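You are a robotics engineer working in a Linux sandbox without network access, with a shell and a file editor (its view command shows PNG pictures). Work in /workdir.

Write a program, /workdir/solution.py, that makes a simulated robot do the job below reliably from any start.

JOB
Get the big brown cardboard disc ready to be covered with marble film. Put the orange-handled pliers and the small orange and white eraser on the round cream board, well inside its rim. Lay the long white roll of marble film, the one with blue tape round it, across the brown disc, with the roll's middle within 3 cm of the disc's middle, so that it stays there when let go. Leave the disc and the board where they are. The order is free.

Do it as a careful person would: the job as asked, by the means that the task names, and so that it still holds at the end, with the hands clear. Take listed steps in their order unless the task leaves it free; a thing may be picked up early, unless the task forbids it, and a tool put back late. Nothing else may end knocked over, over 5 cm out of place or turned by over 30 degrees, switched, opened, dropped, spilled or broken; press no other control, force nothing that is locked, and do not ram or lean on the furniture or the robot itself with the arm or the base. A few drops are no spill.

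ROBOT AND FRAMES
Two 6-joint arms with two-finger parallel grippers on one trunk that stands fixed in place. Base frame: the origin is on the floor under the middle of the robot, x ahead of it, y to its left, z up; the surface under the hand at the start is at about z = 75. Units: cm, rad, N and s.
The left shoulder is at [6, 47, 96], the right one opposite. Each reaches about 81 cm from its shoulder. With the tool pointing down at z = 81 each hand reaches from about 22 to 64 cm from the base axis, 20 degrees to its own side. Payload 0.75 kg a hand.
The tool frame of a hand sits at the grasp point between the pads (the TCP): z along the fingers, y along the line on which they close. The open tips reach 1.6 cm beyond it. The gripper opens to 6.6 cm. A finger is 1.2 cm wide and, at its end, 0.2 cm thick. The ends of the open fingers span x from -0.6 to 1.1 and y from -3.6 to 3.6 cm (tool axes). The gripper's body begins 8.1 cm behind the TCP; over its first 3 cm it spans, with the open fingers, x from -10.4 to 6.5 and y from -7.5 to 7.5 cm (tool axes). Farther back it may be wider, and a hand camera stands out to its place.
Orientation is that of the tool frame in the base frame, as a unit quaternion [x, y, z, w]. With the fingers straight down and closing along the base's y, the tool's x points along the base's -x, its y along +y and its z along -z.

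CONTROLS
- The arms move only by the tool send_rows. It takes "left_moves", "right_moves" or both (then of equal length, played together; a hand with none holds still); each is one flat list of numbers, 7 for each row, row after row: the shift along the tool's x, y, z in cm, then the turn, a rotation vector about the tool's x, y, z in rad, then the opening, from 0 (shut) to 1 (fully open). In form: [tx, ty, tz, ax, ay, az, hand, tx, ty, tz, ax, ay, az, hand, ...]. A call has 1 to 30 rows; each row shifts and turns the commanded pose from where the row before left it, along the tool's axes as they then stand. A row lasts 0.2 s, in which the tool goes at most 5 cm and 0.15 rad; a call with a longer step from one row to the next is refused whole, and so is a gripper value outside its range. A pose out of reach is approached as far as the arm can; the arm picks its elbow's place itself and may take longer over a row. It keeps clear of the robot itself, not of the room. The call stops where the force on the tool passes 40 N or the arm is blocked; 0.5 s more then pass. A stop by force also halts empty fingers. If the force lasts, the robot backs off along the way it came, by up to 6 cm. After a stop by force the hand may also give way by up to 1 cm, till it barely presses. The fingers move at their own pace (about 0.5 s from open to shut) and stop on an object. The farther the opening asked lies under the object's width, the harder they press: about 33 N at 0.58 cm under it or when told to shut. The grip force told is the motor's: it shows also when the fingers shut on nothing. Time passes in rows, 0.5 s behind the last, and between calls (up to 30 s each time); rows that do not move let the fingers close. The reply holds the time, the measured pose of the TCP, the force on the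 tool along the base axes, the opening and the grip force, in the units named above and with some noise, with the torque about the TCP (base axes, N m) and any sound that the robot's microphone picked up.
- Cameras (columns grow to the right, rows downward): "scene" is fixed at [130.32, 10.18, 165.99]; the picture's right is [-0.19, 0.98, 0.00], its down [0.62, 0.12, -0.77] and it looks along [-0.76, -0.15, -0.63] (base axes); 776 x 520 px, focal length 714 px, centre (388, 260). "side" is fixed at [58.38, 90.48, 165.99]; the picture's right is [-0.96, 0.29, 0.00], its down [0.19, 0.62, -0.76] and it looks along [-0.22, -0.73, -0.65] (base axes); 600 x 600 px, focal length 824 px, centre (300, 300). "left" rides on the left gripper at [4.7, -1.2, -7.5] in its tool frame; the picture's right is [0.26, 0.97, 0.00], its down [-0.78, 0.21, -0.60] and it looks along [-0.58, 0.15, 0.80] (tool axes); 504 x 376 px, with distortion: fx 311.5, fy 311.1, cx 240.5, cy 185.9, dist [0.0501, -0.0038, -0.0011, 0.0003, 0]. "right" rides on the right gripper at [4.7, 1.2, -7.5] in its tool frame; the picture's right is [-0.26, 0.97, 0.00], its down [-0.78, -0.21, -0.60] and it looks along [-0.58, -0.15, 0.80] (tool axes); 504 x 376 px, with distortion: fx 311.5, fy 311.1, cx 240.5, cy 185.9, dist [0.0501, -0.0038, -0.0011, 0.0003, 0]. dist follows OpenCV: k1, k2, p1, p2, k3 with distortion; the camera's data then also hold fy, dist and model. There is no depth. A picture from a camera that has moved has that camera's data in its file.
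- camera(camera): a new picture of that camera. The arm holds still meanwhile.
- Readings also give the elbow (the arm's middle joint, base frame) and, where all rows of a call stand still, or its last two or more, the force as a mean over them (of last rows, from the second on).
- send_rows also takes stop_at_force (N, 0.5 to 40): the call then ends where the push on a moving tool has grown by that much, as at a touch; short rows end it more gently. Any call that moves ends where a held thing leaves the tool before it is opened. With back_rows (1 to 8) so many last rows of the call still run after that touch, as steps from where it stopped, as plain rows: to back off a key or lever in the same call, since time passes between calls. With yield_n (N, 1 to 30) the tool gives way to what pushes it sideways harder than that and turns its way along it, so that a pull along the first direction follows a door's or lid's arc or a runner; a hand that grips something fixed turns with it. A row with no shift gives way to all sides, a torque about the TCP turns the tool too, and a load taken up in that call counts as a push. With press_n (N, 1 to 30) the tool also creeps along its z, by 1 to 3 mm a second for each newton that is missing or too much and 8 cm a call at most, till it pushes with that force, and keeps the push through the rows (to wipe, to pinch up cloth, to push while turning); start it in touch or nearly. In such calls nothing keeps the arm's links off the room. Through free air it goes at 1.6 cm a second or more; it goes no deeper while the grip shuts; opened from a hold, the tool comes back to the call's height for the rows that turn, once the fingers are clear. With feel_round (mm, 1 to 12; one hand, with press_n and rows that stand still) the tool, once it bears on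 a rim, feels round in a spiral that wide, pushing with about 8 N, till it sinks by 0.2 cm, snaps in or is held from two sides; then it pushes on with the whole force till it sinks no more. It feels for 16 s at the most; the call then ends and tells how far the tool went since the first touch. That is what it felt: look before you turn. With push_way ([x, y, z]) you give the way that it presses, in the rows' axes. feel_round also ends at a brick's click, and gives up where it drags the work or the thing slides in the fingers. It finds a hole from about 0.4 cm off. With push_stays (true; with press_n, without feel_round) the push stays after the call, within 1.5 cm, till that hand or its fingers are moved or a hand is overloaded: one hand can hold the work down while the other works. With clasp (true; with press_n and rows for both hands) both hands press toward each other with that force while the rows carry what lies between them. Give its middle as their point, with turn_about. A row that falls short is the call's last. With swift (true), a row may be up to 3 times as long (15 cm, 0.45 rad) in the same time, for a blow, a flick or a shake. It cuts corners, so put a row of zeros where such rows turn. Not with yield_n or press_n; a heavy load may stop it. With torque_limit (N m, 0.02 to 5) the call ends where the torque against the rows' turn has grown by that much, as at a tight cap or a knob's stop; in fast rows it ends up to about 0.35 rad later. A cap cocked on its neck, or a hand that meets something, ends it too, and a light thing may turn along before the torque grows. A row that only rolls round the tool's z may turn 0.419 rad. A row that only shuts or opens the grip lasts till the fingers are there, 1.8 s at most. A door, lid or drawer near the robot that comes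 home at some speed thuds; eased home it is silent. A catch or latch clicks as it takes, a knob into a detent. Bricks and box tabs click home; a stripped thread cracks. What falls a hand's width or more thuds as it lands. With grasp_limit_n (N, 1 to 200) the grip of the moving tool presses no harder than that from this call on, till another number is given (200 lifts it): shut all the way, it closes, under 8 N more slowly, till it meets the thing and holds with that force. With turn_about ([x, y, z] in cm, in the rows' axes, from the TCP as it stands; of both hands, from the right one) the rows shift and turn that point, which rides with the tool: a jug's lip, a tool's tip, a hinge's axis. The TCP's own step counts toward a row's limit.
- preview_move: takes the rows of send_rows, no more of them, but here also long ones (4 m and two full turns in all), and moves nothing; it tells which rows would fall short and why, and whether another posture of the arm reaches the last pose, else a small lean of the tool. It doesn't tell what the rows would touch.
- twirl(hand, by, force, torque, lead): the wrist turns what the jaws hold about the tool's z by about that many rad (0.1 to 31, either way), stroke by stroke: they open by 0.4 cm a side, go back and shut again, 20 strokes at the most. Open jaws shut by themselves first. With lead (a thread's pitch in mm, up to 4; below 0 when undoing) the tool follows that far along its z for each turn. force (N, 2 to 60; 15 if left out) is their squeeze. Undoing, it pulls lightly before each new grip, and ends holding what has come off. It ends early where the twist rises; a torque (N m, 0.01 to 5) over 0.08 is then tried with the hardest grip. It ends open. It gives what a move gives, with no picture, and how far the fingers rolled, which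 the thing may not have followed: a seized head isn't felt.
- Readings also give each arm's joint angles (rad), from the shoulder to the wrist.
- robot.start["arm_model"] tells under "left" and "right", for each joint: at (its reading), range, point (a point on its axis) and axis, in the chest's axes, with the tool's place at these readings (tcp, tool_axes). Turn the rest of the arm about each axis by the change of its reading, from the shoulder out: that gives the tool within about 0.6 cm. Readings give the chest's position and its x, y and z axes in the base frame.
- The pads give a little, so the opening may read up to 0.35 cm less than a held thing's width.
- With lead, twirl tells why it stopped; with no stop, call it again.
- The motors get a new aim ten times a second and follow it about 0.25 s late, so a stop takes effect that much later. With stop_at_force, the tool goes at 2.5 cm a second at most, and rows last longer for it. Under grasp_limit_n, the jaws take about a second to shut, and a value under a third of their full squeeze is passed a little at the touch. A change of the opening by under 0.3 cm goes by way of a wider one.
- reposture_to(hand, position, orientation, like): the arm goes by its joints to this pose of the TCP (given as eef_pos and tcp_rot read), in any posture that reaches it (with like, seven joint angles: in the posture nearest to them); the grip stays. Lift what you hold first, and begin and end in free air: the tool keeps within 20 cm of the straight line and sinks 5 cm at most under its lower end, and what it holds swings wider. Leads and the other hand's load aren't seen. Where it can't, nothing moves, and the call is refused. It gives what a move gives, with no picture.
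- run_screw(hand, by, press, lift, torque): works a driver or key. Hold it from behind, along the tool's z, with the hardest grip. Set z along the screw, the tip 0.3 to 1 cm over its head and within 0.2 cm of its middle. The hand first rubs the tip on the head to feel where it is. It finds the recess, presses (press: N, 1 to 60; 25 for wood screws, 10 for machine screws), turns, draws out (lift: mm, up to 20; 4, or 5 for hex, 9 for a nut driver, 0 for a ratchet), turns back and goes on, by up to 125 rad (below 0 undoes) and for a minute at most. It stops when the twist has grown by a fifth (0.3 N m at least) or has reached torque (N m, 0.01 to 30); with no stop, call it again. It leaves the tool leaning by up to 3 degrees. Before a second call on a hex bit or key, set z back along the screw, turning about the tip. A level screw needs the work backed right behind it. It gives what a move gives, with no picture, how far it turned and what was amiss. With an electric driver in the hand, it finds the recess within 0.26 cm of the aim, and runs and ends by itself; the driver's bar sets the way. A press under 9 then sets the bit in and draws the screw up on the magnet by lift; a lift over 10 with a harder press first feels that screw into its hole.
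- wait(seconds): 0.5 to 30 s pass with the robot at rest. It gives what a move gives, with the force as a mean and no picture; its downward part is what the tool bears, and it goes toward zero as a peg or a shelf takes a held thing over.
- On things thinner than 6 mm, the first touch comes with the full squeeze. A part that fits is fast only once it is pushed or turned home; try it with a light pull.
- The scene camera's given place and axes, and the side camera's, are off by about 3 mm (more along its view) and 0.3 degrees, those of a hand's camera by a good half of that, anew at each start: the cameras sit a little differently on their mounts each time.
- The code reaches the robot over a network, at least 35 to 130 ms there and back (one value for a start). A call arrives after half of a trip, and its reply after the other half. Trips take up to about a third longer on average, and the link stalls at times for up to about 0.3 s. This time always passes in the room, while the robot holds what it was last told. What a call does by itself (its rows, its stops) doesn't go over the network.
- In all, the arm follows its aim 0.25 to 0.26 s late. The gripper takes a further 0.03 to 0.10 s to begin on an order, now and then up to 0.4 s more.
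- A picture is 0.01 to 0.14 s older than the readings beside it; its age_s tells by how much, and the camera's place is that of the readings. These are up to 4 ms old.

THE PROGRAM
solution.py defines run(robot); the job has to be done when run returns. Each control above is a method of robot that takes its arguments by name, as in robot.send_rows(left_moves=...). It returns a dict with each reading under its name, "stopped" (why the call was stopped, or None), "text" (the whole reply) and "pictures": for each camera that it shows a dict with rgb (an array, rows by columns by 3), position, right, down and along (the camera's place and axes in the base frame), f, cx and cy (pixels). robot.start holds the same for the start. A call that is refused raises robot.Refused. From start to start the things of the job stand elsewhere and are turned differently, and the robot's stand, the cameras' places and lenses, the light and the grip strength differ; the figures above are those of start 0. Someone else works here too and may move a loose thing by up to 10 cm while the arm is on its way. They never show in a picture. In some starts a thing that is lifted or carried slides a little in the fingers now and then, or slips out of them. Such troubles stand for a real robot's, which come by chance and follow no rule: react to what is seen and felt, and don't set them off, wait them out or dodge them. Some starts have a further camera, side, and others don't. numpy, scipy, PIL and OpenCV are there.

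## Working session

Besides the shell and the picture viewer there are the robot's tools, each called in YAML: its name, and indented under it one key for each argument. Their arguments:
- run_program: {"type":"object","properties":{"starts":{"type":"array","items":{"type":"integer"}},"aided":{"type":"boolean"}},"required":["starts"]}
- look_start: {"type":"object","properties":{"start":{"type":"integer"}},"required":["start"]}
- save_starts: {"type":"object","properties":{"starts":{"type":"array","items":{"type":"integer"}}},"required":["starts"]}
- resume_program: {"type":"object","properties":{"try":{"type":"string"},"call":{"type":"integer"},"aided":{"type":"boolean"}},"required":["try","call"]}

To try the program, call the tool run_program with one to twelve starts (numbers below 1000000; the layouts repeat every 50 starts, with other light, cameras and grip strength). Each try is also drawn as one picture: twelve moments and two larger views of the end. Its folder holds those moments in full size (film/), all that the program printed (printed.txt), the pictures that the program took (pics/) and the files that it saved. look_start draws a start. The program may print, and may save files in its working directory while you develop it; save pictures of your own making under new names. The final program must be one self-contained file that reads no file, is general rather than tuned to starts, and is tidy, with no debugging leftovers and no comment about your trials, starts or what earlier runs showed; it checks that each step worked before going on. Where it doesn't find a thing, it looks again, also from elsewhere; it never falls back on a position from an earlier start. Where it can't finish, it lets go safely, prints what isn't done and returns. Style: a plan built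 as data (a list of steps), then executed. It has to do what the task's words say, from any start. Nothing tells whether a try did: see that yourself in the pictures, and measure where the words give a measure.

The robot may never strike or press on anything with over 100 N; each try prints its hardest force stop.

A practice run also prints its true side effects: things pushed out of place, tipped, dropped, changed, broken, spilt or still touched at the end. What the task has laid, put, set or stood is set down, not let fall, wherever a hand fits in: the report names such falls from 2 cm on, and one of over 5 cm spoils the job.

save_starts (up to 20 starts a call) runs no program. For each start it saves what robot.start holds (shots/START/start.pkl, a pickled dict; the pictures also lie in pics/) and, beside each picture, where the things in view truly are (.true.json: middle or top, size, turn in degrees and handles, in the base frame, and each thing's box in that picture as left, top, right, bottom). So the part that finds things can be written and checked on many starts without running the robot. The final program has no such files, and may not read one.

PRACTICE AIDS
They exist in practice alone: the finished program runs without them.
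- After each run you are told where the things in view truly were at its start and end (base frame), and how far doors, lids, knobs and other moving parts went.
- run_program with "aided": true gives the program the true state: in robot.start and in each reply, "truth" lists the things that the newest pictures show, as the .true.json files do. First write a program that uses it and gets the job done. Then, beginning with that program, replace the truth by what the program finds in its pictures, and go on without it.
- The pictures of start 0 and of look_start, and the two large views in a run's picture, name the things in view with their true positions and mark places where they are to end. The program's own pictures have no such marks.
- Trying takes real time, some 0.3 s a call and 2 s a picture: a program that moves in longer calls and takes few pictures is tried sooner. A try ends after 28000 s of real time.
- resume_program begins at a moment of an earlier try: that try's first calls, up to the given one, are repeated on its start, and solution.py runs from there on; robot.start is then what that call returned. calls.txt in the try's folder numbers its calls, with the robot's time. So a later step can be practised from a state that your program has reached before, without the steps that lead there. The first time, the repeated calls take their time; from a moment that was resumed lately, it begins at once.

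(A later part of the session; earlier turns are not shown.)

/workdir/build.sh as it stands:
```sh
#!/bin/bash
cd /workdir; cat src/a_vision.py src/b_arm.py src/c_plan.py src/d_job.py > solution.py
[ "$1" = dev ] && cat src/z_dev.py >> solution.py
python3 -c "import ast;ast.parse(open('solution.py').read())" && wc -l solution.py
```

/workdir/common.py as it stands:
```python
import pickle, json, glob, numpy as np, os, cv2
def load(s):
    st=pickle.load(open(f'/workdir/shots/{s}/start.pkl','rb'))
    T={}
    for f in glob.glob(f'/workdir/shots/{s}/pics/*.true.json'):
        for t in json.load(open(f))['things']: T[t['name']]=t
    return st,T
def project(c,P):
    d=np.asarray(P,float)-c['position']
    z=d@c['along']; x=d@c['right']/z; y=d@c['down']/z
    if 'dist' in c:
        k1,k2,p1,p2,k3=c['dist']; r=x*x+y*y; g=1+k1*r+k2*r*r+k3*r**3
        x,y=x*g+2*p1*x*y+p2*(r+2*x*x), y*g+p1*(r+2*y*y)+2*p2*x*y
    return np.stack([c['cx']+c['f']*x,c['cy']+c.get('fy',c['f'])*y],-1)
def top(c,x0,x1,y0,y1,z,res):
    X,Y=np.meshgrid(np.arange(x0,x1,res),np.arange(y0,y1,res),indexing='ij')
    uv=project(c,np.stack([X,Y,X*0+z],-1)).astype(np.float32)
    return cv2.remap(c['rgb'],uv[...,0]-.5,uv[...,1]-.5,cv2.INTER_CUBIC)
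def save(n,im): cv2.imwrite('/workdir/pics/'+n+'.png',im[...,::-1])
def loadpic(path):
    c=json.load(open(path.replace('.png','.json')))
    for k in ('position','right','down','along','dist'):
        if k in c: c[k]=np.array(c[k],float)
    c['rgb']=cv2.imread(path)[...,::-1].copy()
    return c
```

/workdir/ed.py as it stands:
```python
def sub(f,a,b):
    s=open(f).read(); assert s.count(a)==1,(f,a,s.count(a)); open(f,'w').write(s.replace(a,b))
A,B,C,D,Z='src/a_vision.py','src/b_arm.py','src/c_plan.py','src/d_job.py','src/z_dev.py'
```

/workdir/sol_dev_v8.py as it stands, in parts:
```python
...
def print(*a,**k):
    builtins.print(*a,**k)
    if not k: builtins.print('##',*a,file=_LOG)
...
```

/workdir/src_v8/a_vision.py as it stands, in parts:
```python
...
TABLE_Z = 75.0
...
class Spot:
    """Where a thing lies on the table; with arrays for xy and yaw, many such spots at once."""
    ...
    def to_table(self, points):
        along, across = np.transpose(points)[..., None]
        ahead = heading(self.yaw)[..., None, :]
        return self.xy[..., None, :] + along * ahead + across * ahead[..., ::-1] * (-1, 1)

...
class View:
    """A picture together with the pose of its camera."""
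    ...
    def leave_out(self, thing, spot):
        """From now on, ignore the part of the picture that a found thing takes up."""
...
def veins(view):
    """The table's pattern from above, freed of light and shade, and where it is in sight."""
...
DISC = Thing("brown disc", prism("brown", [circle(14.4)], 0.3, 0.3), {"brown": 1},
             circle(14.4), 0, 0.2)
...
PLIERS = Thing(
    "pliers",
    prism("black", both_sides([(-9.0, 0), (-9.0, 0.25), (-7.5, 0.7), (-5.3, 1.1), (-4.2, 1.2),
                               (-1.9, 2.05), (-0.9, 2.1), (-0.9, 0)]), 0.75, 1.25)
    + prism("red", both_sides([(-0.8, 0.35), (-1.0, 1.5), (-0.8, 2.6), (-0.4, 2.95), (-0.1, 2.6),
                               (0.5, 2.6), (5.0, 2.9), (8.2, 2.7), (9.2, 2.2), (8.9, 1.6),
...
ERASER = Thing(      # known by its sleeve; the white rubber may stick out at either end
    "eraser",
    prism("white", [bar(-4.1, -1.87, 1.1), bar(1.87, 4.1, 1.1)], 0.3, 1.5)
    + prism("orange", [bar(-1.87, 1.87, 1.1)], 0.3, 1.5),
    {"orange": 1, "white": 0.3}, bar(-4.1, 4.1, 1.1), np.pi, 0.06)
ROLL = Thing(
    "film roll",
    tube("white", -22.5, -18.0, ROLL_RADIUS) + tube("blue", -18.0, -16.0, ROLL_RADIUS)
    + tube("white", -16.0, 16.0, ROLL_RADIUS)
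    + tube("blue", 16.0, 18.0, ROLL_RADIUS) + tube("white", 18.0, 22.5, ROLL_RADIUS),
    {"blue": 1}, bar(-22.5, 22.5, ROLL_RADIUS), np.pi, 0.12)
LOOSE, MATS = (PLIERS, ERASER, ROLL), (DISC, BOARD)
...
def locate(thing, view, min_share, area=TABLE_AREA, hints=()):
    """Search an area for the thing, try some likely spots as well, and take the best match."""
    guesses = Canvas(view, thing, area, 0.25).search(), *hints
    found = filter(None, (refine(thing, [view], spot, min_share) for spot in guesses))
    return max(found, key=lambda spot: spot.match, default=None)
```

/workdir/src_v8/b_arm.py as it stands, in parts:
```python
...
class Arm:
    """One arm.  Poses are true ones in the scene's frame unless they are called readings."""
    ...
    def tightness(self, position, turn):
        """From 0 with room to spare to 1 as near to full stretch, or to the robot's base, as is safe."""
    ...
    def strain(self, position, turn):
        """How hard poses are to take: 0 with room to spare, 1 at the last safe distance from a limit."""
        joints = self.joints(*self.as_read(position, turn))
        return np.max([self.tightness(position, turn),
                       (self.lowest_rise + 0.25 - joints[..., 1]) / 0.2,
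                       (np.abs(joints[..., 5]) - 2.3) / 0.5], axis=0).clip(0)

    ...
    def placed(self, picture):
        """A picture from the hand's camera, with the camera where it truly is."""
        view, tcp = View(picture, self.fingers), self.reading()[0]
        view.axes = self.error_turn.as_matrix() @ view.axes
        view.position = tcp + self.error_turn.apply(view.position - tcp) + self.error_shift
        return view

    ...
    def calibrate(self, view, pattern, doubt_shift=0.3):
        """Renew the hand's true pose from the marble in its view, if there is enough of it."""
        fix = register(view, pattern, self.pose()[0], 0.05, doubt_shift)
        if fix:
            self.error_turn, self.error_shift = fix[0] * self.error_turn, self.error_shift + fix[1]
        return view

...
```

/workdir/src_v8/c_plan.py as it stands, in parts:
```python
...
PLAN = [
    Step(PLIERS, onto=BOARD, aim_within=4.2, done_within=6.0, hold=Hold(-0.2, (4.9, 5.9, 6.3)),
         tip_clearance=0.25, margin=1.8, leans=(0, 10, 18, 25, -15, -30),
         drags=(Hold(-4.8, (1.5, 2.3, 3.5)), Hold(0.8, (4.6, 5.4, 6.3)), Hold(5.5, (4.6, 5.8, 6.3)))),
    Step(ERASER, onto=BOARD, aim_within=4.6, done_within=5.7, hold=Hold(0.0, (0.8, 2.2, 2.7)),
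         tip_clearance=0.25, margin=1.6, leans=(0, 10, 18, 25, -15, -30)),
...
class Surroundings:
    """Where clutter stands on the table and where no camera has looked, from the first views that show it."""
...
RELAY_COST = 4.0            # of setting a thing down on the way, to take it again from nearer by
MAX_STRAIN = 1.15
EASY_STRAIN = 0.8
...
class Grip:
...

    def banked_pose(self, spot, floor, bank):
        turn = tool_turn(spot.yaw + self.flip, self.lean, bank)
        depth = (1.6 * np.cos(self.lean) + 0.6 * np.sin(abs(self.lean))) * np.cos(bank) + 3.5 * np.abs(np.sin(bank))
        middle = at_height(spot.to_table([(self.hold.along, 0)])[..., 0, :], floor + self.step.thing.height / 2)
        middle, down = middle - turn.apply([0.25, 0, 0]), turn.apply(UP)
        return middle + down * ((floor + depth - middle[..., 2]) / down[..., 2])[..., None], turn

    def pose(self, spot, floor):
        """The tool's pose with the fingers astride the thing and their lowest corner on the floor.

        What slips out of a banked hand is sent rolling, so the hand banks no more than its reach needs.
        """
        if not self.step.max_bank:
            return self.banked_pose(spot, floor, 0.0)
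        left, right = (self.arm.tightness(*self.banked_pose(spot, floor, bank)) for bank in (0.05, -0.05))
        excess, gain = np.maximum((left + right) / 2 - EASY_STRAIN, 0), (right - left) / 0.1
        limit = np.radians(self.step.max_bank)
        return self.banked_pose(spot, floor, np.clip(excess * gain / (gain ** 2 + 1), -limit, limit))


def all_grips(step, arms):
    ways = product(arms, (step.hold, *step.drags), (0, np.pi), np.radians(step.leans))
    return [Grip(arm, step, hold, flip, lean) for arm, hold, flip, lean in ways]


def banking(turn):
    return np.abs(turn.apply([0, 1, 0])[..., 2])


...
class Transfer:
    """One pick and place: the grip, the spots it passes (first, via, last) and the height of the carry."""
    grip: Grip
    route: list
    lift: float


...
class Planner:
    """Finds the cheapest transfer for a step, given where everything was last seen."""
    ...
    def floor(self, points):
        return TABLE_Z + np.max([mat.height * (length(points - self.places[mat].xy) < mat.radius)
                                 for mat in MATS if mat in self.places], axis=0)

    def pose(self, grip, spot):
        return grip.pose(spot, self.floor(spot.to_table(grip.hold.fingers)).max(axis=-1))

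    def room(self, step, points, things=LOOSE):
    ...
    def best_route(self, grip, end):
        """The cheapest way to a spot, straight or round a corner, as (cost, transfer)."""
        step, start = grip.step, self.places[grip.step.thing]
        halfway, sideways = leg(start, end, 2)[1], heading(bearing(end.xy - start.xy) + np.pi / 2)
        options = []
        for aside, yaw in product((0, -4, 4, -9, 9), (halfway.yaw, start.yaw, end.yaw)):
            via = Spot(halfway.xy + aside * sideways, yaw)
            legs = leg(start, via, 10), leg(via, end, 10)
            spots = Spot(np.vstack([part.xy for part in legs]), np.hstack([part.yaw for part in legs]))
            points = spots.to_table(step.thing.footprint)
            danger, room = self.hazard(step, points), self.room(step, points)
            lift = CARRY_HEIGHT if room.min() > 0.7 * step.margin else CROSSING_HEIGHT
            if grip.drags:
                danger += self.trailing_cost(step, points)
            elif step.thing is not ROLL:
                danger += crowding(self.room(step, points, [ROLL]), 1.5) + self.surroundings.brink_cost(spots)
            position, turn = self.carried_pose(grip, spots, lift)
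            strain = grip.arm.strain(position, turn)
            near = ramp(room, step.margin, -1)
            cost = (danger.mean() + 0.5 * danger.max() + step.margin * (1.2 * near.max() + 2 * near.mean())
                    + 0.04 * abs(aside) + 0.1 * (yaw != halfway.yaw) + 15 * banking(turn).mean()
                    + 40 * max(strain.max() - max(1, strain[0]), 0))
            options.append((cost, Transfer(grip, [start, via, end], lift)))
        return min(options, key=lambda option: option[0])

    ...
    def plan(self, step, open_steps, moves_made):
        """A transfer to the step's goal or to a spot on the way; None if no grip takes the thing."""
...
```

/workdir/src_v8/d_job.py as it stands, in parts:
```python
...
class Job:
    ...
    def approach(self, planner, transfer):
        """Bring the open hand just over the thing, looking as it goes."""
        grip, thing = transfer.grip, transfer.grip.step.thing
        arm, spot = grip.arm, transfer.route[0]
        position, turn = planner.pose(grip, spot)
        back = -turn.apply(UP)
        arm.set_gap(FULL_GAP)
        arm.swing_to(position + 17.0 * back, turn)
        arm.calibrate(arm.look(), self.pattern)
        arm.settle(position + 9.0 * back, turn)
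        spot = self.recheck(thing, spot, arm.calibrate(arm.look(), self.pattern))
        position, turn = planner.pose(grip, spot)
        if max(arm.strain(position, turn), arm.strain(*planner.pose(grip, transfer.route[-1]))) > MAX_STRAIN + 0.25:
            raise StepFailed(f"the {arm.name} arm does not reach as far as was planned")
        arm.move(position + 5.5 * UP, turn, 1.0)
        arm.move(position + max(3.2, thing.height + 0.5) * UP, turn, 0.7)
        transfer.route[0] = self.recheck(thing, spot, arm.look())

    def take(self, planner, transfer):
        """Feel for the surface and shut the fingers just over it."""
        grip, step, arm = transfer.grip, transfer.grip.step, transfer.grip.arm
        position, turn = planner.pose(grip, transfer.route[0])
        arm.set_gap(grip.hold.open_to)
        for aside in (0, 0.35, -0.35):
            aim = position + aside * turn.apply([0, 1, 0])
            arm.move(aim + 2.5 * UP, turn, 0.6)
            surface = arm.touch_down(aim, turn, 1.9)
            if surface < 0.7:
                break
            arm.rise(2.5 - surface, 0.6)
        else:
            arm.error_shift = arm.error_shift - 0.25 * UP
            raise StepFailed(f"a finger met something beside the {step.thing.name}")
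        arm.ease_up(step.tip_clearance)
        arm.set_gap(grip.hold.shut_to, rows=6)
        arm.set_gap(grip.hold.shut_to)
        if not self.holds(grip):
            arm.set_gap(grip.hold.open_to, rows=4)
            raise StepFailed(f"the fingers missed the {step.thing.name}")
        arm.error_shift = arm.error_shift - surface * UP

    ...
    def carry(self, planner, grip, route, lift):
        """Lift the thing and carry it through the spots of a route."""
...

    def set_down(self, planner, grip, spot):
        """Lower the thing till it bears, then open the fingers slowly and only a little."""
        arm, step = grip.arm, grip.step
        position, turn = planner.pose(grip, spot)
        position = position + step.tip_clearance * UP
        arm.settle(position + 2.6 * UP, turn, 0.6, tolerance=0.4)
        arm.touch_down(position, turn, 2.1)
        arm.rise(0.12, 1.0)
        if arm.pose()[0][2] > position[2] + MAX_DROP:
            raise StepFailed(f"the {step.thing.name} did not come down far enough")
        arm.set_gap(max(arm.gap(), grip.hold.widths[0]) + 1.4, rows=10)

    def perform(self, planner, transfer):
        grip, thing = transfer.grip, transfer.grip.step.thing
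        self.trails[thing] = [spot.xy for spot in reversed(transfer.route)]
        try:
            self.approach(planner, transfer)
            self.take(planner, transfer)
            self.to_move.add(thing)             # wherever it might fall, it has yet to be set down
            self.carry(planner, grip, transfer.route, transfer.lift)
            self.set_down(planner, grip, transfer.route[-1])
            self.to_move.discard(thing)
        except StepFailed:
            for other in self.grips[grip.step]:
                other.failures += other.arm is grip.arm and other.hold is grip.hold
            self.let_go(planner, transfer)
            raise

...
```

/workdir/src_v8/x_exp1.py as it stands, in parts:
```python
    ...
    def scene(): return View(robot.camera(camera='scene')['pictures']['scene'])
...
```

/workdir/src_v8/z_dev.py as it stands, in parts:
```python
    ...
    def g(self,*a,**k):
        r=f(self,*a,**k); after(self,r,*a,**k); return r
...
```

```bash
cd /workdir && cp sol_dev_v8.py solution.py; for f in runs/0[123]*/log.txt; do grep -B1 '^## film roll' $f | grep '^plan' | tail -1 | awk -v f=$f '{print f, $2, "lean",$8, "bank", $10, $13,$14, $(NF-4),$(NF-3)}'; done | awk '$6+0>=3' | head -60; ls runs/0[123]*/log.txt | wc -l; python3 - <<'EOF'
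import json,glob
for f in sorted(glob.glob('/workdir/shots/*/pics/*scene.true.json'))[:50]:
    t=json.load(open(f)); t=t if isinstance(t,list) else t.get('things',t)
    print([x.get('tilt') for x in t if 'taped' in x['name']],end='')
EOF
```

```text
runs/010_start11/log.txt left lean 29 bank 8 (52.0, 3.9) (35.2, -9.9)
runs/013_start61/log.txt left lean 29 bank 8 (52.3, 2.9) (36.3, -10.6)
runs/013_start84/log.txt left lean 29 bank 8 (56.8, 7.1) (30.8, -9.7)
runs/013_start85/log.txt left lean 29 bank 8 (51.7, 3.0) (31.3, -9.7)
runs/013_start87/log.txt left lean 29 bank 15 (60.4, 10.4) (31.5, -9.2)
runs/018_start137/log.txt left lean 29 bank 8 (60.0, 10.4) (31.0, -9.2)
runs/021_start100/log.txt right lean 29 bank 12 (60.5, -11.2) (36.6, -15.4)
runs/021_start103/log.txt right lean 29 bank 5 (54.1, -7.5) (30.3, -14.4)
runs/021_start114/log.txt left lean 29 bank 4 (53.5, 3.7) (35.9, -15.2)
runs/021_start119/log.txt right lean 29 bank 12 (60.3, -9.4) (41.4, -14.1)
runs/021_start130/log.txt right lean 29 bank 9 (58.6, -9.6) (40.9, -20.1)
runs/021_start66/log.txt right lean 29 bank 4 (56.1, -9.8) (36.1, -20.2)
runs/022_start105/log.txt right lean 29 bank 3 (57.3, -11.4) (36.0, -19.5)
runs/022_start115/log.txt right lean 29 bank 6 (54.0, -4.8) (31.5, -10.0)
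runs/022_start116/log.txt right lean 29 bank 5 (56.3, -9.2) (36.2, -19.4)
runs/023_start120/log.txt right lean 29 bank 14 (59.9, -8.9) (36.0, -14.5)
runs/023_start125/log.txt right lean 29 bank 12 (58.3, -7.0) (36.6, -19.7)
runs/024_start127/log.txt right lean 29 bank 9 (54.9, -5.0) (36.3, -15.3)
runs/024_start129/log.txt right lean 29 bank 6 (50.7, -0.7) (31.1, -15.3)
runs/024_start131/log.txt right lean 29 bank 13 (54.3, -3.3) (36.2, -10.4)
runs/024_start134/log.txt left lean 29 bank 10 (57.0, 5.9) (31.1, -10.7)
runs/024_start138/log.txt right lean 29 bank 7 (58.0, -9.4) (31.7, -20.0)
runs/024_start139/log.txt right lean 29 bank 10 (55.0, -3.2) (36.4, -19.3)
runs/031_start0/log.txt right lean 29 bank 15 (59.5, -11.3) (34.3, -15.3)
runs/032_start0/log.txt right lean 29 bank 15 (59.5, -11.2) (34.3, -15.2)
runs/034_start0/log.txt right lean 29 bank 15 (59.5, -11.2) (34.3, -15.2)
runs/035_start0/log.txt right lean 29 bank 15 (59.4, -11.3) (34.2, -15.3)
runs/036_start0/log.txt right lean 29 bank 15 (59.5, -11.2) (34.3, -15.2)
runs/037_start147/log.txt right lean 29 bank 9 (61.5, -11.8) (41.1, -10.5)
runs/037_start153/log.txt right lean 29 bank 4 (54.8, -8.5) (31.2, -15.0)
131
[0][0][0][0][0][0][0][0][0][0][157][0][0][0][0][0][0][0][0][0][0][0][0][0][0][0][0][0][0][0][0][0][0][0][0][0][0][0][0][0][0][0][0][0][0][0][0][0][0][0]
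```

```bash
cd /workdir && cat t_slips.py | head -30; for f in runs/0[123]*/log.txt; do grep -B3 -n 'left the tool\|slipped' $f | cut -c1-110 | awk -v f=$f 'BEGIN{s=""} /^--/{next} {s=s"\n   "$0} /left the tool|slipped/{n=split(s,a,"\n"); print f, substr(a[n-1],1,95); s=""}'; done | sed 's/runs.//; s/.log.txt//' | head -80
```

```text
import glob,re
for f in sorted(glob.glob('runs/*/log.txt')):
    L=open(f).read().split('\n'); plan=''
    for i,l in enumerate(L):
        if l.startswith('plan'): plan=l; what=L[i+1]
        if ('left the tool' in l or 'slipped' in l) and plan and 'film roll' in what:
            row=re.search(r'row (\d+)',l); nxt=next((x for x in L[i+1:] if x.strip().startswith('m ')),'')
            sv=next((x for x in L[i:] if x.startswith('survey')),''); m=re.search(r'film ro \([^|]*',sv)
            print(f.split('/')[1],plan[5:150],'\n      row',row and row.group(1),'hand',re.search(r'\[[^\]]*\]',nxt).group(0) if nxt else None,nxt[-9:],'->',m and m.group(0))
```

```bash
cd /workdir && python3 - <<'EOF'
import glob,re,collections
C=collections.Counter()
for f in sorted(glob.glob('runs/0[0123]*/log.txt')):
    L=open(f).read().split('\n'); phase=None; what=''
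    for i,l in enumerate(L):
        if l.startswith('plan'): phase='approach'; what=L[i+1][3:9]
        if phase=='approach' and l.startswith('  touch'): phase='lift/carry'
        if l.startswith('  carried'): phase='setdown'; C['carried',what]+=1
        if ('left the tool' in l or 'slipped' in l):
            C[phase,what]+=1
            if phase=='setdown': print(f,what,[x[:80] for x in L[i-6:i]])
for k in sorted(C,key=str): print(k,C[k])
EOF
python3 t_slips.py | cut -c1-190 | tail -40
```

```text
runs/008_start5/log.txt  ['    T r t193.5 [ 34.32 -14.18  76.4 ] err [0.03 0.18 0.19] [0.2 0.  0.1] F [-4.7', '  touch -0.31', '    m r t194.3 [ 34.36 -14.    76.84] err [-0.04  0.   -0.24] [0.  0.2 0. ] F [-', '  gap 0 -> 4.04 32.6 F [ 3.2  2.6 -1. ]', '  gap 0 -> 4.03 32.4 F [3.1 4.  0.7]', '##    shut n 12686 mean 247.8 268.9 far 348 gap 4.03']
('carried', '') 2
('carried', 'eraser') 174
('carried', 'film r') 199
('carried', 'pliers') 179
('lift/carry', 'eraser') 4
('lift/carry', 'film r') 14
('lift/carry', 'pliers') 23
('setdown', '') 1
007_start0 right along 0.0 flip 0 lean 29 bank -9 lift 1.9 cost 5.1 (58.3, -11.4) at 89 deg (44.8, -4.5) at 89 deg (34.2, -15.4) at 88 deg 
      row 5 hand [ 58.95 -10.89  84.03] ] gap 0.0 -> film ro (59.5, -11.2) at 90 deg m0.85 
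010_start3 right along 0.0 flip 0 lean 29 bank -8 lift 1.9 (55.0, -7.8) at 90 deg (42.2, -7.3) at 89 deg (31.5, -14.4) at 88 deg 
      row 14 hand [44.09 -6.89 83.95] ] gap 0.0 -> film ro (47.1, -7.3) at 90 deg m0.89 
012_start66 right along -18 flip 0 lean 29 bank -8 lift 2.7 (61.4, -4.3) at 90 deg (58.6, -7.3) at 90 deg (55.8, -10.2) at 90 deg 
      row 5 hand [ 58.82 -25.18  83.74] ] gap 0.0 -> film ro (65.1, -5.8) at 89 deg m0.82 
012_start67 right along 0.0 flip 0 lean 20 bank 0 lift 2.7 (51.1, -12.6) at 80 deg (40.8, -15.9) at 78 deg (30.6, -19.2) at 76 deg 
      row 13 hand [ 41.59 -14.99  84.1 ] ] gap 0.0 -> film ro (42.6, -14.3) at 80 deg m0.86 
012_start67 right along 0.0 flip 0 lean 29 bank 0 lift 2.7 (42.6, -14.3) at 80 deg (36.1, -16.8) at 80 deg (29.7, -19.2) at 76 deg 
      row 9 hand [ 36.92 -15.69  84.15] ] gap 0.0 -> film ro (37.0, -16.0) at 78 deg m0.85 
013_start88 right along 0.0 flip 0 lean 29 bank -8 lift 2.7 (57.8, -8.6) at 90 deg (44.5, -13.7) at 85 deg (31.2, -18.8) at 80 deg 
      row 7 hand [55.51 -9.13 84.48] ] gap 0.0 -> film ro (58.7, -8.6) at 90 deg m0.85 
013_start88 right along 0.0 flip 0 lean 20 bank -15 lift 2.7 (58.7, -8.6) at 90 deg (44.9, -13.7) at 80 deg (31.2, -18.9) at 80 deg 
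      row 12 hand [ 52.03 -10.87  84.7 ] ] gap 0.0 -> None
016_start83 right along 0.0 flip 0 lean 20 bank 0 lift 2.7 (47.8, -8.0) at 90 deg (39.1, -13.6) at 87 deg (30.5, -19.3) at 84 deg 
      row 5 hand [46.88 -8.08 84.3 ]  gap 3.46 -> film ro (49.1, -8.4) at 90 deg m0.83 
017_start52 right along 0.0 flip 0 lean 20 bank 0 lift 2.7 (50.6, -9.5) at 91 deg (40.9, -14.5) at 89 deg (31.2, -19.5) at 88 deg 
      row 13 hand [ 41.25 -13.9   83.98]  gap 3.45 -> film ro (42.0, -14.3) at 90 deg m0.86 
017_start54 right along 0.0 flip 0 lean 20 bank 0 lift 3.7 (51.9, -12.7) at 79 deg (42.6, -20.5) at 75 deg (30.5, -20.7) at 72 deg 
      row 11 hand [ 46.67 -16.93  85.14]  gap 3.48 -> film ro (51.6, -14.6) at 78 deg m0.86 
018_start130 right along 0.0 flip 0 lean 29 bank -8 lift 2.7 (58.6, -9.6) at 90 deg (49.6, -14.9) at 85 deg (40.7, -20.2) at 80 deg 
      row 14 hand [ 50.03 -14.41  84.28]  gap 3.47 -> film ro (93.8, -15.0) at 88 deg m0.80
022_start108 left along 0.0 flip 180 lean 29 bank 0 lift 2.7 (50.8, 3.2) at 100 deg (40.7, -3.3) at 86 deg (30.7, -9.9) at 72 deg 
      row 17 hand [42.1  -3.18 83.82]  gap 3.45 -> film ro (46.0, -0.7) at 92 deg m0.84 
023_start102 right along 0.0 flip 0 lean 29 bank 15 lift 2.7 (57.6, -4.5) at 90 deg (39.9, -4.5) at 64 deg (31.2, -20.0) at 64 deg 
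      row 28 hand [41.36 -3.77 84.17]  gap 3.48 -> film ro (43.3, -3.5) at 70 deg m0.77 
024_start132 left along 0.0 flip 180 lean 29 bank 0 lift 2.7 (51.2, 7.8) at 90 deg (41.1, -0.7) at 85 deg (31.1, -9.2) at 80 deg 
      row 16 hand [41.78 -1.06 83.81]  gap 3.45 -> film ro (42.4, 1.9) at 85 deg m0.87 
```

```bash
cd /workdir && python3 - <<'EOF'
from ed import *
sub(C,'''    def banked_pose(self, spot, floor, bank):
        turn =''','''    def needed_bank(self, spot, floor):
        """What slips out of a banked hand is sent rolling, so the hand banks no more than its reach needs."""
        if not self.step.max_bank:
            return 0.0
        left, right = (self.arm.tightness(*self.pose(spot, floor, bank)) for bank in (0.05, -0.05))
        excess, gain = np.maximum((left + right) / 2 - EASY_STRAIN, 0), (right - left) / 0.1
        limit = np.radians(self.step.max_bank)
        return np.clip(excess * gain / (gain ** 2 + 1), -limit, limit)

    def pose(self, spot, floor, bank=None):
        """The tool's pose with the fingers astride the thing and their lowest corner on the floor."""
        if bank is None:
            bank = self.needed_bank(spot, floor)
        turn =''')
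s=open(C).read()
i=s.index('''
    def pose(self, spot, floor):
        """The tool's pose'''); j=s.index('\n\ndef all_grips')
open(C,'w').write(s[:i]+s[j:])
sub(C,'''    """One pick and place: the grip, the spots it passes (first, via, last) and the height of the carry."""
    grip: Grip
    route: list
    lift: float
''','''    """One pick and place."""
    grip: Grip
    route: list             # the spots it passes: first, via, last
    lift: float             # the height of the carry
    bank: float             # of the hand at both ends; None if each end needs its own
''')
sub(C,'''    def pose(self, grip, spot):
        return grip.pose(spot, self.floor(spot.to_table(grip.hold.fingers)).max(axis=-1))
''','''    def pose(self, grip, spot, bank=None):
        return grip.pose(spot, self.floor(spot.to_table(grip.hold.fingers)).max(axis=-1), bank)

    def shared_bank(self, grip, ends):
        """A bank that serves both ends of a transfer, so that the thing comes to lie on the same side again."""
        bank = max((grip.needed_bank(spot, TABLE_Z) for spot in ends), key=abs)
        strains = [[grip.arm.strain(*self.pose(grip, spot, b)) for b in (bank, None)] for spot in ends]
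        return bank if all(shared < max(1, own + 0.05) for shared, own in strains) else None
''')
sub(C,'''        options = []
        for aside, yaw in''','''        bank, options = self.shared_bank(grip, (start, end)), []
        for aside, yaw in''')
sub(C,'Transfer(grip, [start, via, end], lift)','Transfer(grip, [start, via, end], lift, bank)')
sub(D,'''        position, turn = planner.pose(grip, spot)
        back =''','''        position, turn = planner.pose(grip, spot, transfer.bank)
        back =''')
sub(D,'''        position, turn = planner.pose(grip, spot)
        if max(arm.strain(position, turn), arm.strain(*planner.pose(grip, transfer.route[-1]))) > MAX_STRAIN + 0.25:''','''        position, turn = planner.pose(grip, spot, transfer.bank)
        last_pose = planner.pose(grip, transfer.route[-1], transfer.bank)
        if max(arm.strain(position, turn), arm.strain(*last_pose)) > MAX_STRAIN + 0.25:''')
sub(D,'planner.pose(grip, transfer.route[0])','planner.pose(grip, transfer.route[0], transfer.bank)')
sub(D,'''    def set_down(self, planner, grip, spot):''','''    def set_down(self, planner, grip, spot, bank=None):''')
sub(D,'''        position, turn = planner.pose(grip, spot)
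        position = position + step.tip''','''        position, turn = planner.pose(grip, spot, bank)
        position = position + step.tip''')
sub(D,'self.set_down(planner, grip, transfer.route[-1])','self.set_down(planner, grip, transfer.route[-1], transfer.bank)')
EOF
grep -n "banked_pose" src/[a-dz]_*.py t_*.py; cat t_plan.py; grep -n "Planner,'plan'" src/z_dev.py
```

```text
import sys,time
exec(''.join(open('src/'+f).read() for f in ('a_vision.py','b_arm.py','c_plan.py')))
from common import load,save
from multiprocessing import Pool
class Rb: pass
def one(s):
    st,T=load(s); rb=Rb(); rb.start=st
    arms=[Arm(rb,'left'),Arm(rb,'right')]
    v=View(st['pictures']['scene']); P={}
    for a in arms: a.calibrate(a.placed(st['pictures'][a.name]),veins(v)[0],1.5)
    for group in (LOOSE,MATS):
        for t in group: P[t]=locate(t,v,0.15)
        for t in group: v.leave_out(t,P[t])
    if len(sys.argv)==2 and s==46: arms[1].error_shift[0]+=0.4
    hz=Surroundings([v],P); out='%2d '%s; t0=time.time()
    im=np.clip(v.top(TABLE_AREA,0.25,75)[0]*200,0,255).astype(np.uint8)
    im[cv2.resize(hz.hazard,im.shape[1::-1])>19]=(255,120,120)
    def draw(t,sp,c): cv2.polylines(im,[np.int32((sp.to_table(t.outline)-TABLE_AREA[::2])[:,::-1]*4)],True,c,1)
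    for i,step in enumerate(PLAN):
        for k in range(4):
            pl=Planner(arms,{q:all_grips(q,arms) for q in PLAN},P,hz)
            try: tr=pl.plan(step,PLAN[i:],k)
            except StepFailed as e: out+=' FAIL'; break
            if tr is None: out+=' NONE'; break
            g=tr.grip; P[step.thing]=tr.route[-1]
            d=length(P[step.thing].xy-P[step.onto].xy)
            out+='| %s%s%s l%2.0f%s%s t%.0f h%.1f '%(step.thing.name[0],g.arm.name[0].upper(),'f' if g.flip else '',np.degrees(g.lean),' b%.0f/%.0f'%tuple(np.degrees([banking(pl.pose(g,q)[1]) for q in tr.route[::2]])) if step.max_bank else '',' a%d'%g.hold.along if g.drags else '',np.degrees(abs(wrap(tr.route[-1].yaw-tr.route[0].yaw))),tr.lift)
            draw(step.thing,tr.route[1],(255,255,0))
            if d<=step.aim_within+.01: out+='d%.1f '%d; draw(step.thing,tr.route[2],(0,160,0)); break
            draw(step.thing,tr.route[2],(255,0,255))
    cv2.putText(im,str(s),(5,20),0,0.7,(0,255,0),2)
    return out+'%.0fs'%(time.time()-t0),im[:290,10:500]
if __name__=='__main__':
    S=list(range(int(sys.argv[1]),int(sys.argv[2]))) if len(sys.argv)==3 else [int(a) for a in sys.argv[1].split(',')]
    with Pool(2) as p: R=p.map(one,S)
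    for o,_ in R: print(o)
    ims=[i for _,i in R]
    for k in range(0,len(ims)-19,20): save('plan%d'%(k//20),np.vstack([np.hstack(ims[k+i:k+i+4]) for i in range(0,20,4)]))
    if len(ims)<=6: save('plan',np.vstack(ims))
32:_wrap(Planner,'plan',lambda p,r,*x:r and _log('plan',r.grip.arm.name,'along',r.grip.hold.along,'flip %.0f lean %.0f bank %.0f'%tuple(np.degrees([r.grip.flip,r.grip.lean,banking(p.pose(r.grip,r.route[0])[1])])),'lift',r.lift,*r.route))
```

```bash
cd /workdir && python3 - <<'EOF'
s=open('t_plan.py').read()
s=s.replace("""' b%.0f/%.0f'%tuple(np.degrees([banking(pl.pose(g,q)[1]) for q in tr.route[::2]]))""","""' b%.0f/%.0f'%tuple(np.degrees([g.needed_bank(q,75.0) for q in tr.route[::2]]))+('=NONE' if tr.bank is None else '=%.0f'%np.degrees(tr.bank))""")
open('t_plan.py','w').write(s)
s=open('src/z_dev.py').read()
s=s.replace("'lift',r.lift,*r.route))","'shared',r.bank if r.bank is None else round(float(np.degrees(r.bank))),'lift',r.lift,*r.route))")
open('src/z_dev.py','w').write(s)
EOF
nproc; (timeout 1500 python3 t_plan.py 0 50 > plan50.txt 2>&1; echo done >> plan50.txt) & sleep 560; cat plan50.txt | cut -c1-220
```

```text
2
```

```bash
cd /workdir && for i in $(seq 56); do grep -q done plan50.txt && break; sleep 10; done; sed 's/| [pe][LR][^|]*//g' plan50.txt | cut -c1-200; grep -c 'FAIL\| NONE' plan50.txt
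```

```text
 0 | fR l29 b-15/-0=-15 t2 h2.7 d0.0 57s
 1 | fR l29 b-6/-0=-6 a-18 t0 h2.7 | fR l29 b-0/0=-0 t2 h2.7 d0.0 37s
 2 | fR l20 b-0/-0=-0 a-18 t10 h2.7 | fR l29 b-0/0=-0 t8 h2.7 d0.0 35s
 3 | fR l29 b-3/0=-3 t2 h2.7 d0.0 35s
 4 | fR l20 b-2/-0=-2 a-18 t0 h2.7 | fR l29 b-0/0=-0 t18 h2.7 d0.0 26s
 5 | fR l29 b-2/-0=-2 t14 h2.7 d0.0 27s
 6 | fR l29 b-0/-0=-0 a-18 t0 h2.7 | fR l29 b-0/0=-0 t10 h2.7 d0.0 26s
 7 | fR l29 b-0/-0=-0 a-18 t0 h2.7 | fR l29 b-0/0=-0 t14 h2.7 d0.0 43s
 8 | fLf l29 b5/0=5 a13 t10 h2.7 | fLf l29 b0/0=0 t24 h2.7 d0.0 39s
 9 | fR l29 b-0/0=-0 t6 h2.7 d0.0 38s
10 | fR l20 b-8/-0=-8 a-18 t0 h2.7 | fR l20 b-0/0=-0 t6 h2.7 d0.0 28s
11 | fLf l29 b4/0=4 a13 t10 h2.7 | fLf l29 b0/0=0 t8 h2.7 d0.0 49s
12 | fR l29 b-0/0=-0 t18 h2.7 d0.0 33s
13 | fR l29 b-0/-0=-0 a-8 t10 h2.7 | fR l29 b-0/0=-0 t8 h2.7 d0.0 28s
14 | fLf l29 b5/15=15 t14 h2.7 d1.2 58s
15 | fR l29 b-4/0=-4 t18 h2.7 d0.0 27s
16 | fR l29 b-3/-0=-3 a-18 t0 h2.7 | fR l29 b-4/-0=-4 t14 h2.7 d0.0 33s
17 | fR l20 b-0/-0=-0 a-18 t0 h2.7 | fR l20 b-0/0=-0 t14 h2.7 d0.0 28s
18 | fR l29 b-12/-0=-12 a-18 t10 h2.7 | fR l29 b-9/-0=-9 t20 h2.7 d0.0 54s
19 | fR l29 b-13/-0=-13 t10 h2.7 d0.0 47s
20 | fR l29 b-14/-0=NONE t14 h2.7 d0.0 41s
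21 | fR l20 b-4/-0=-4 a-13 t20 h2.7 | fR l29 b-0/-0=-0 t2 h2.7 d0.0 50s
22 | fR l20 b-0/0=-0 t55 h2.7 d0.0 43s
23 | fLf l29 b6/0=6 a18 t0 h2.7 | fR l29 b-0/-0=-0 t18 h2.7 d0.0 37s
24 | fR l10 b-0/0=-0 t18 h3.7 d0.0 24s
25 | fR l29 b-12/-0=NONE t22 h2.7 d0.0 27s
26 | fR l29 b-0/-0=-0 a-18 t0 h2.7 | fR l29 b-0/-0=-0 t2 h2.7 d0.0 32s
27 | fR l29 b-7/-0=-7 a-18 t20 h2.7 | fR l29 b-0/-0=-0 t13 h2.7 d0.0 39s
28 | fR l20 b-0/-0=-0 a-18 t0 h2.7 | fR l29 b-0/0=-0 t6 h2.7 d0.0 32s
29 | fR l29 b-11/0=NONE t19 h2.7 d0.0 27s
30 | fR l29 b-8/-0=-8 t14 h2.7 d0.0 32s
31 | fR l29 b-10/-0=-10 t10 h2.7 d0.0 28s
32 | fLf l29 b0/0=0 t18 h3.7 d0.0 26s
33 | fR l20 b-0/0=-0 t7 h2.7 d0.0 23s
34 | fLf l29 b11/0=11 t18 h2.7 d0.0 24s
35 | fLf l29 b3/0=3 t14 h3.7 d0.0 22s
36 | fR l20 b-0/-0=-0 a-18 t10 h2.7 | fR l29 b-0/0=-0 t8 h2.7 d0.0 26s
37 | fLf l29 b11/0=11 t14 h2.7 d0.0 30s
38 | fR l29 b-7/0=-7 t14 h2.7 d0.0 22s
39 | fR l29 b-10/-0=-10 t26 h2.7 d0.0 26s
40 | fLf l29 b10/0=10 a8 t0 h2.7 | fR l29 b-4/0=-4 t18 h2.7 d0.0 37s
41 | fR l29 b-3/-0=-3 t22 h2.7 d0.0 46s
42 | fR l29 b-0/-0=-0 a-18 t0 h2.7 | fR l29 b-4/0=-4 t18 h3.7 d0.0 41s
43 | fR l10 b-0/-0=-0 a-8 t0 h2.7 | fR l10 b-0/0=-0 t31 h3.7 d0.0 36s
44 | fR l29 b-0/-0=-0 a-18 t30 h2.7 | fR l10 b-0/0=-0 t12 h2.7 d0.0 40s
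45 | fR l20 b-6/-0=-6 a-18 t0 h2.7 | fR l20 b-0/0=-0 t18 h2.7 d0.0 21s
46 | fR l 0 b-0/10=10 t43 h2.7 d1.2 15s
47 | fLf l29 b12/0=12 a18 t10 h2.7 | fLf l20 b0/0=0 a18 t0 h2.7 | fLf l29 b15/12=15 t8 h2.7 d0.0 50s
48 | fR l29 b-11/-0=-11 a-13 t10 h2.7 | fR l29 b-10/-0=-10 t4 h2.7 d0.0 37s
49 | fLf l29 b8/0=8 t18 h2.7 d0.0 27s
done
0
```

```bash
cd /workdir && python3 - <<'EOF'
from ed import *
sub(C,'''                    + 40 * max(strain.max() - max(1, strain[0]), 0))''','''                    + 40 * max(strain.max() - max(1, strain[0]), 0) + RELAY_COST * (bank is None))''')
EOF
python3 t_plan.py 20,25,29,14,46,0 | sed 's/| [pe][LR][^|]*//g'
```

```text
20 | fR l29 b-14/-0=-14 t10 h2.7 d0.0 38s
25 | fR l29 b-12/-0=-12 t14 h2.7 d0.0 21s
29 | fR l29 b-11/0=-11 t11 h2.7 d0.0 25s
14 | fLf l29 b5/15=15 t14 h2.7 d1.2 50s
46 | fR l 0 b-0/-0=-0 t20 h2.7 | fRf l10 b0/-11=-11 t23 h3.7 d1.2 23s
 0 | fR l29 b-15/-0=-15 t2 h2.7 d0.0 46s
```

```bash
cd /workdir && grep -h -A1 '^plan' runs/037_start146/log.txt runs/028_start46/log.txt runs/028_start96/log.txt | grep -B1 roll | cut -c1-200; grep -h look runs/037_start146/log.txt runs/028_start46/log.txt runs/028_start96/log.txt | awk 'NR%5==0'; cat > t_46c.py <<'EOF'
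import sys,time
exec(''.join(open('src/'+f).read() for f in ('a_vision.py','b_arm.py','c_plan.py')))
from common import load
class Rb: pass
st,T=load(46); rb=Rb(); rb.start=st
arms=[Arm(rb,'left'),Arm(rb,'right')]
v=View(st['pictures']['scene']); P={}
for a in arms: a.calibrate(a.placed(st['pictures'][a.name]),veins(v)[0],1.5)
for group in (LOOSE,MATS):
    for t in group: P[t]=locate(t,v,0.15)
    for t in group: v.leave_out(t,P[t])
hz=Surroundings([v],P)
P[PLIERS]=Spot(np.array([43.3,-12.]),np.pi/2); P[ERASER]=Spot(np.array([36.,-12.]),np.pi/2)
print(arms[1].error_shift)
base=arms[1].error_shift.copy()
for dx in (-0.4,0,0.2,0.4,0.7):
    arms[1].error_shift=base+(dx,0,0)
    pl=Planner(arms,{q:all_grips(q,arms) for q in PLAN},P,hz)
    g=[g for g in pl.grips[PLAN[2]] if g.arm is arms[1] and not g.drags and g.flip==0 and g.lean==0][0]
    end=Spot(P[DISC].xy+(1.2,0),np.radians(90))
    b=g.needed_bank(end,75.0)
    print(dx,'bank',np.degrees(b).round(1),[[float(g.arm.strain(*pl.pose(g,s,bb)).round(2)) for bb in (b,None)] for s in (P[ROLL],end)])
    tr=pl.plan(PLAN[2],PLAN[2:],0); print('    ',np.degrees([tr.grip.flip,tr.grip.lean]),tr.bank,*tr.route)
EOF
python3 t_46c.py
```

```text
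plan right along 0.0 flip 0 lean 0 bank 0 lift 2.7 (44.2, -48.7) at 45 deg (31.6, -45.9) at 92 deg (22.9, -36.2) at 92 deg
## film roll onto the brown disc: right hand, from (44.2, -48.7) at 45 deg to (22.9, -36.2) at 92 deg
--
plan right along 0.0 flip 0 lean 0 bank 0 lift 2.7 (44.0, -50.0) at 45 deg (28.8, -51.3) at 88 deg (22.8, -37.3) at 88 deg
## film roll onto the brown disc: right hand, from (44.0, -50.0) at 45 deg to (22.8, -37.3) at 88 deg
--
plan right along 0.0 flip 0 lean 0 bank 0 lift 2.7 (44.3, -49.1) at 45 deg (29.0, -50.4) at 88 deg (23.1, -36.4) at 88 deg
## film roll onto the brown disc: right hand, from (44.3, -49.1) at 45 deg to (23.1, -36.4) at 88 deg
  look [ 0.62 -0.77  1.03] [-0.57  0.14  0.02]
  look [ 0.02 -1.09  1.01] [-0.58  0.1   0.02]
  look [ 0.59 -0.37  0.61] [-0.56 -1.    0.02]
  look [-0.45 -1.16  0.85] [-0.57 -1.2   0.05]
  look [-0.02 -1.14  0.92] [-0.51 -0.2   0.06]
[-0.54013535 -1.00725065  0.03871797]
-0.4 bank 5.3 [[0.0, 0.0], [0.88, 0.88]]
     [0. 0.] 0.08216682744180652 (44.0, -50.0) at 45 deg (31.3, -47.0) at 69 deg (22.8, -37.2) at 92 deg
0 bank 8.1 [[0.0, 0.0], [0.98, 0.98]]
     [180.  10.] -0.1313200664666409 (44.0, -50.0) at 45 deg (31.3, -47.0) at 69 deg (22.8, -37.2) at 92 deg
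0.2 bank 9.5 [[0.0, 0.0], [1.03, 1.03]]
     [0. 0.] 0.16532023984270106 (44.0, -50.0) at 45 deg (31.3, -47.0) at 92 deg (22.8, -37.2) at 92 deg
0.4 bank 10.9 [[0.0, 0.0], [1.07, 1.07]]
     [180.   0.] -0.20284028933815618 (44.0, -50.0) at 45 deg (31.3, -47.0) at 92 deg (22.8, -37.2) at 92 deg
0.7 bank 13.0 [[0.0, 0.0], [1.12, 1.12]]
     [0. 0.] -0.0 (44.0, -50.0) at 45 deg (39.8, -52.0) at 55 deg (35.6, -54.0) at 65 deg
```

```bash
cd /workdir && sed "s#open('src/'+f)#open('src_v8/'+f)#; s#' b%.0f/%.0f'%tuple.*np.degrees(tr.bank))#''#" t_plan.py > t_plan_old.py && python3 t_plan_old.py 46,14 | sed 's/| [pe][LR][^|]*//g'; ./build.sh dev; awk 'length>120{print FILENAME": "FNR": "length}' src/[a-d]_*.py
```

```text
46 | fR l 0 t20 h2.7 | fRf l10 t23 h3.7 d1.2 21s
14 | fLf l29 t14 h2.7 d1.2 46s
1415 solution.py
```

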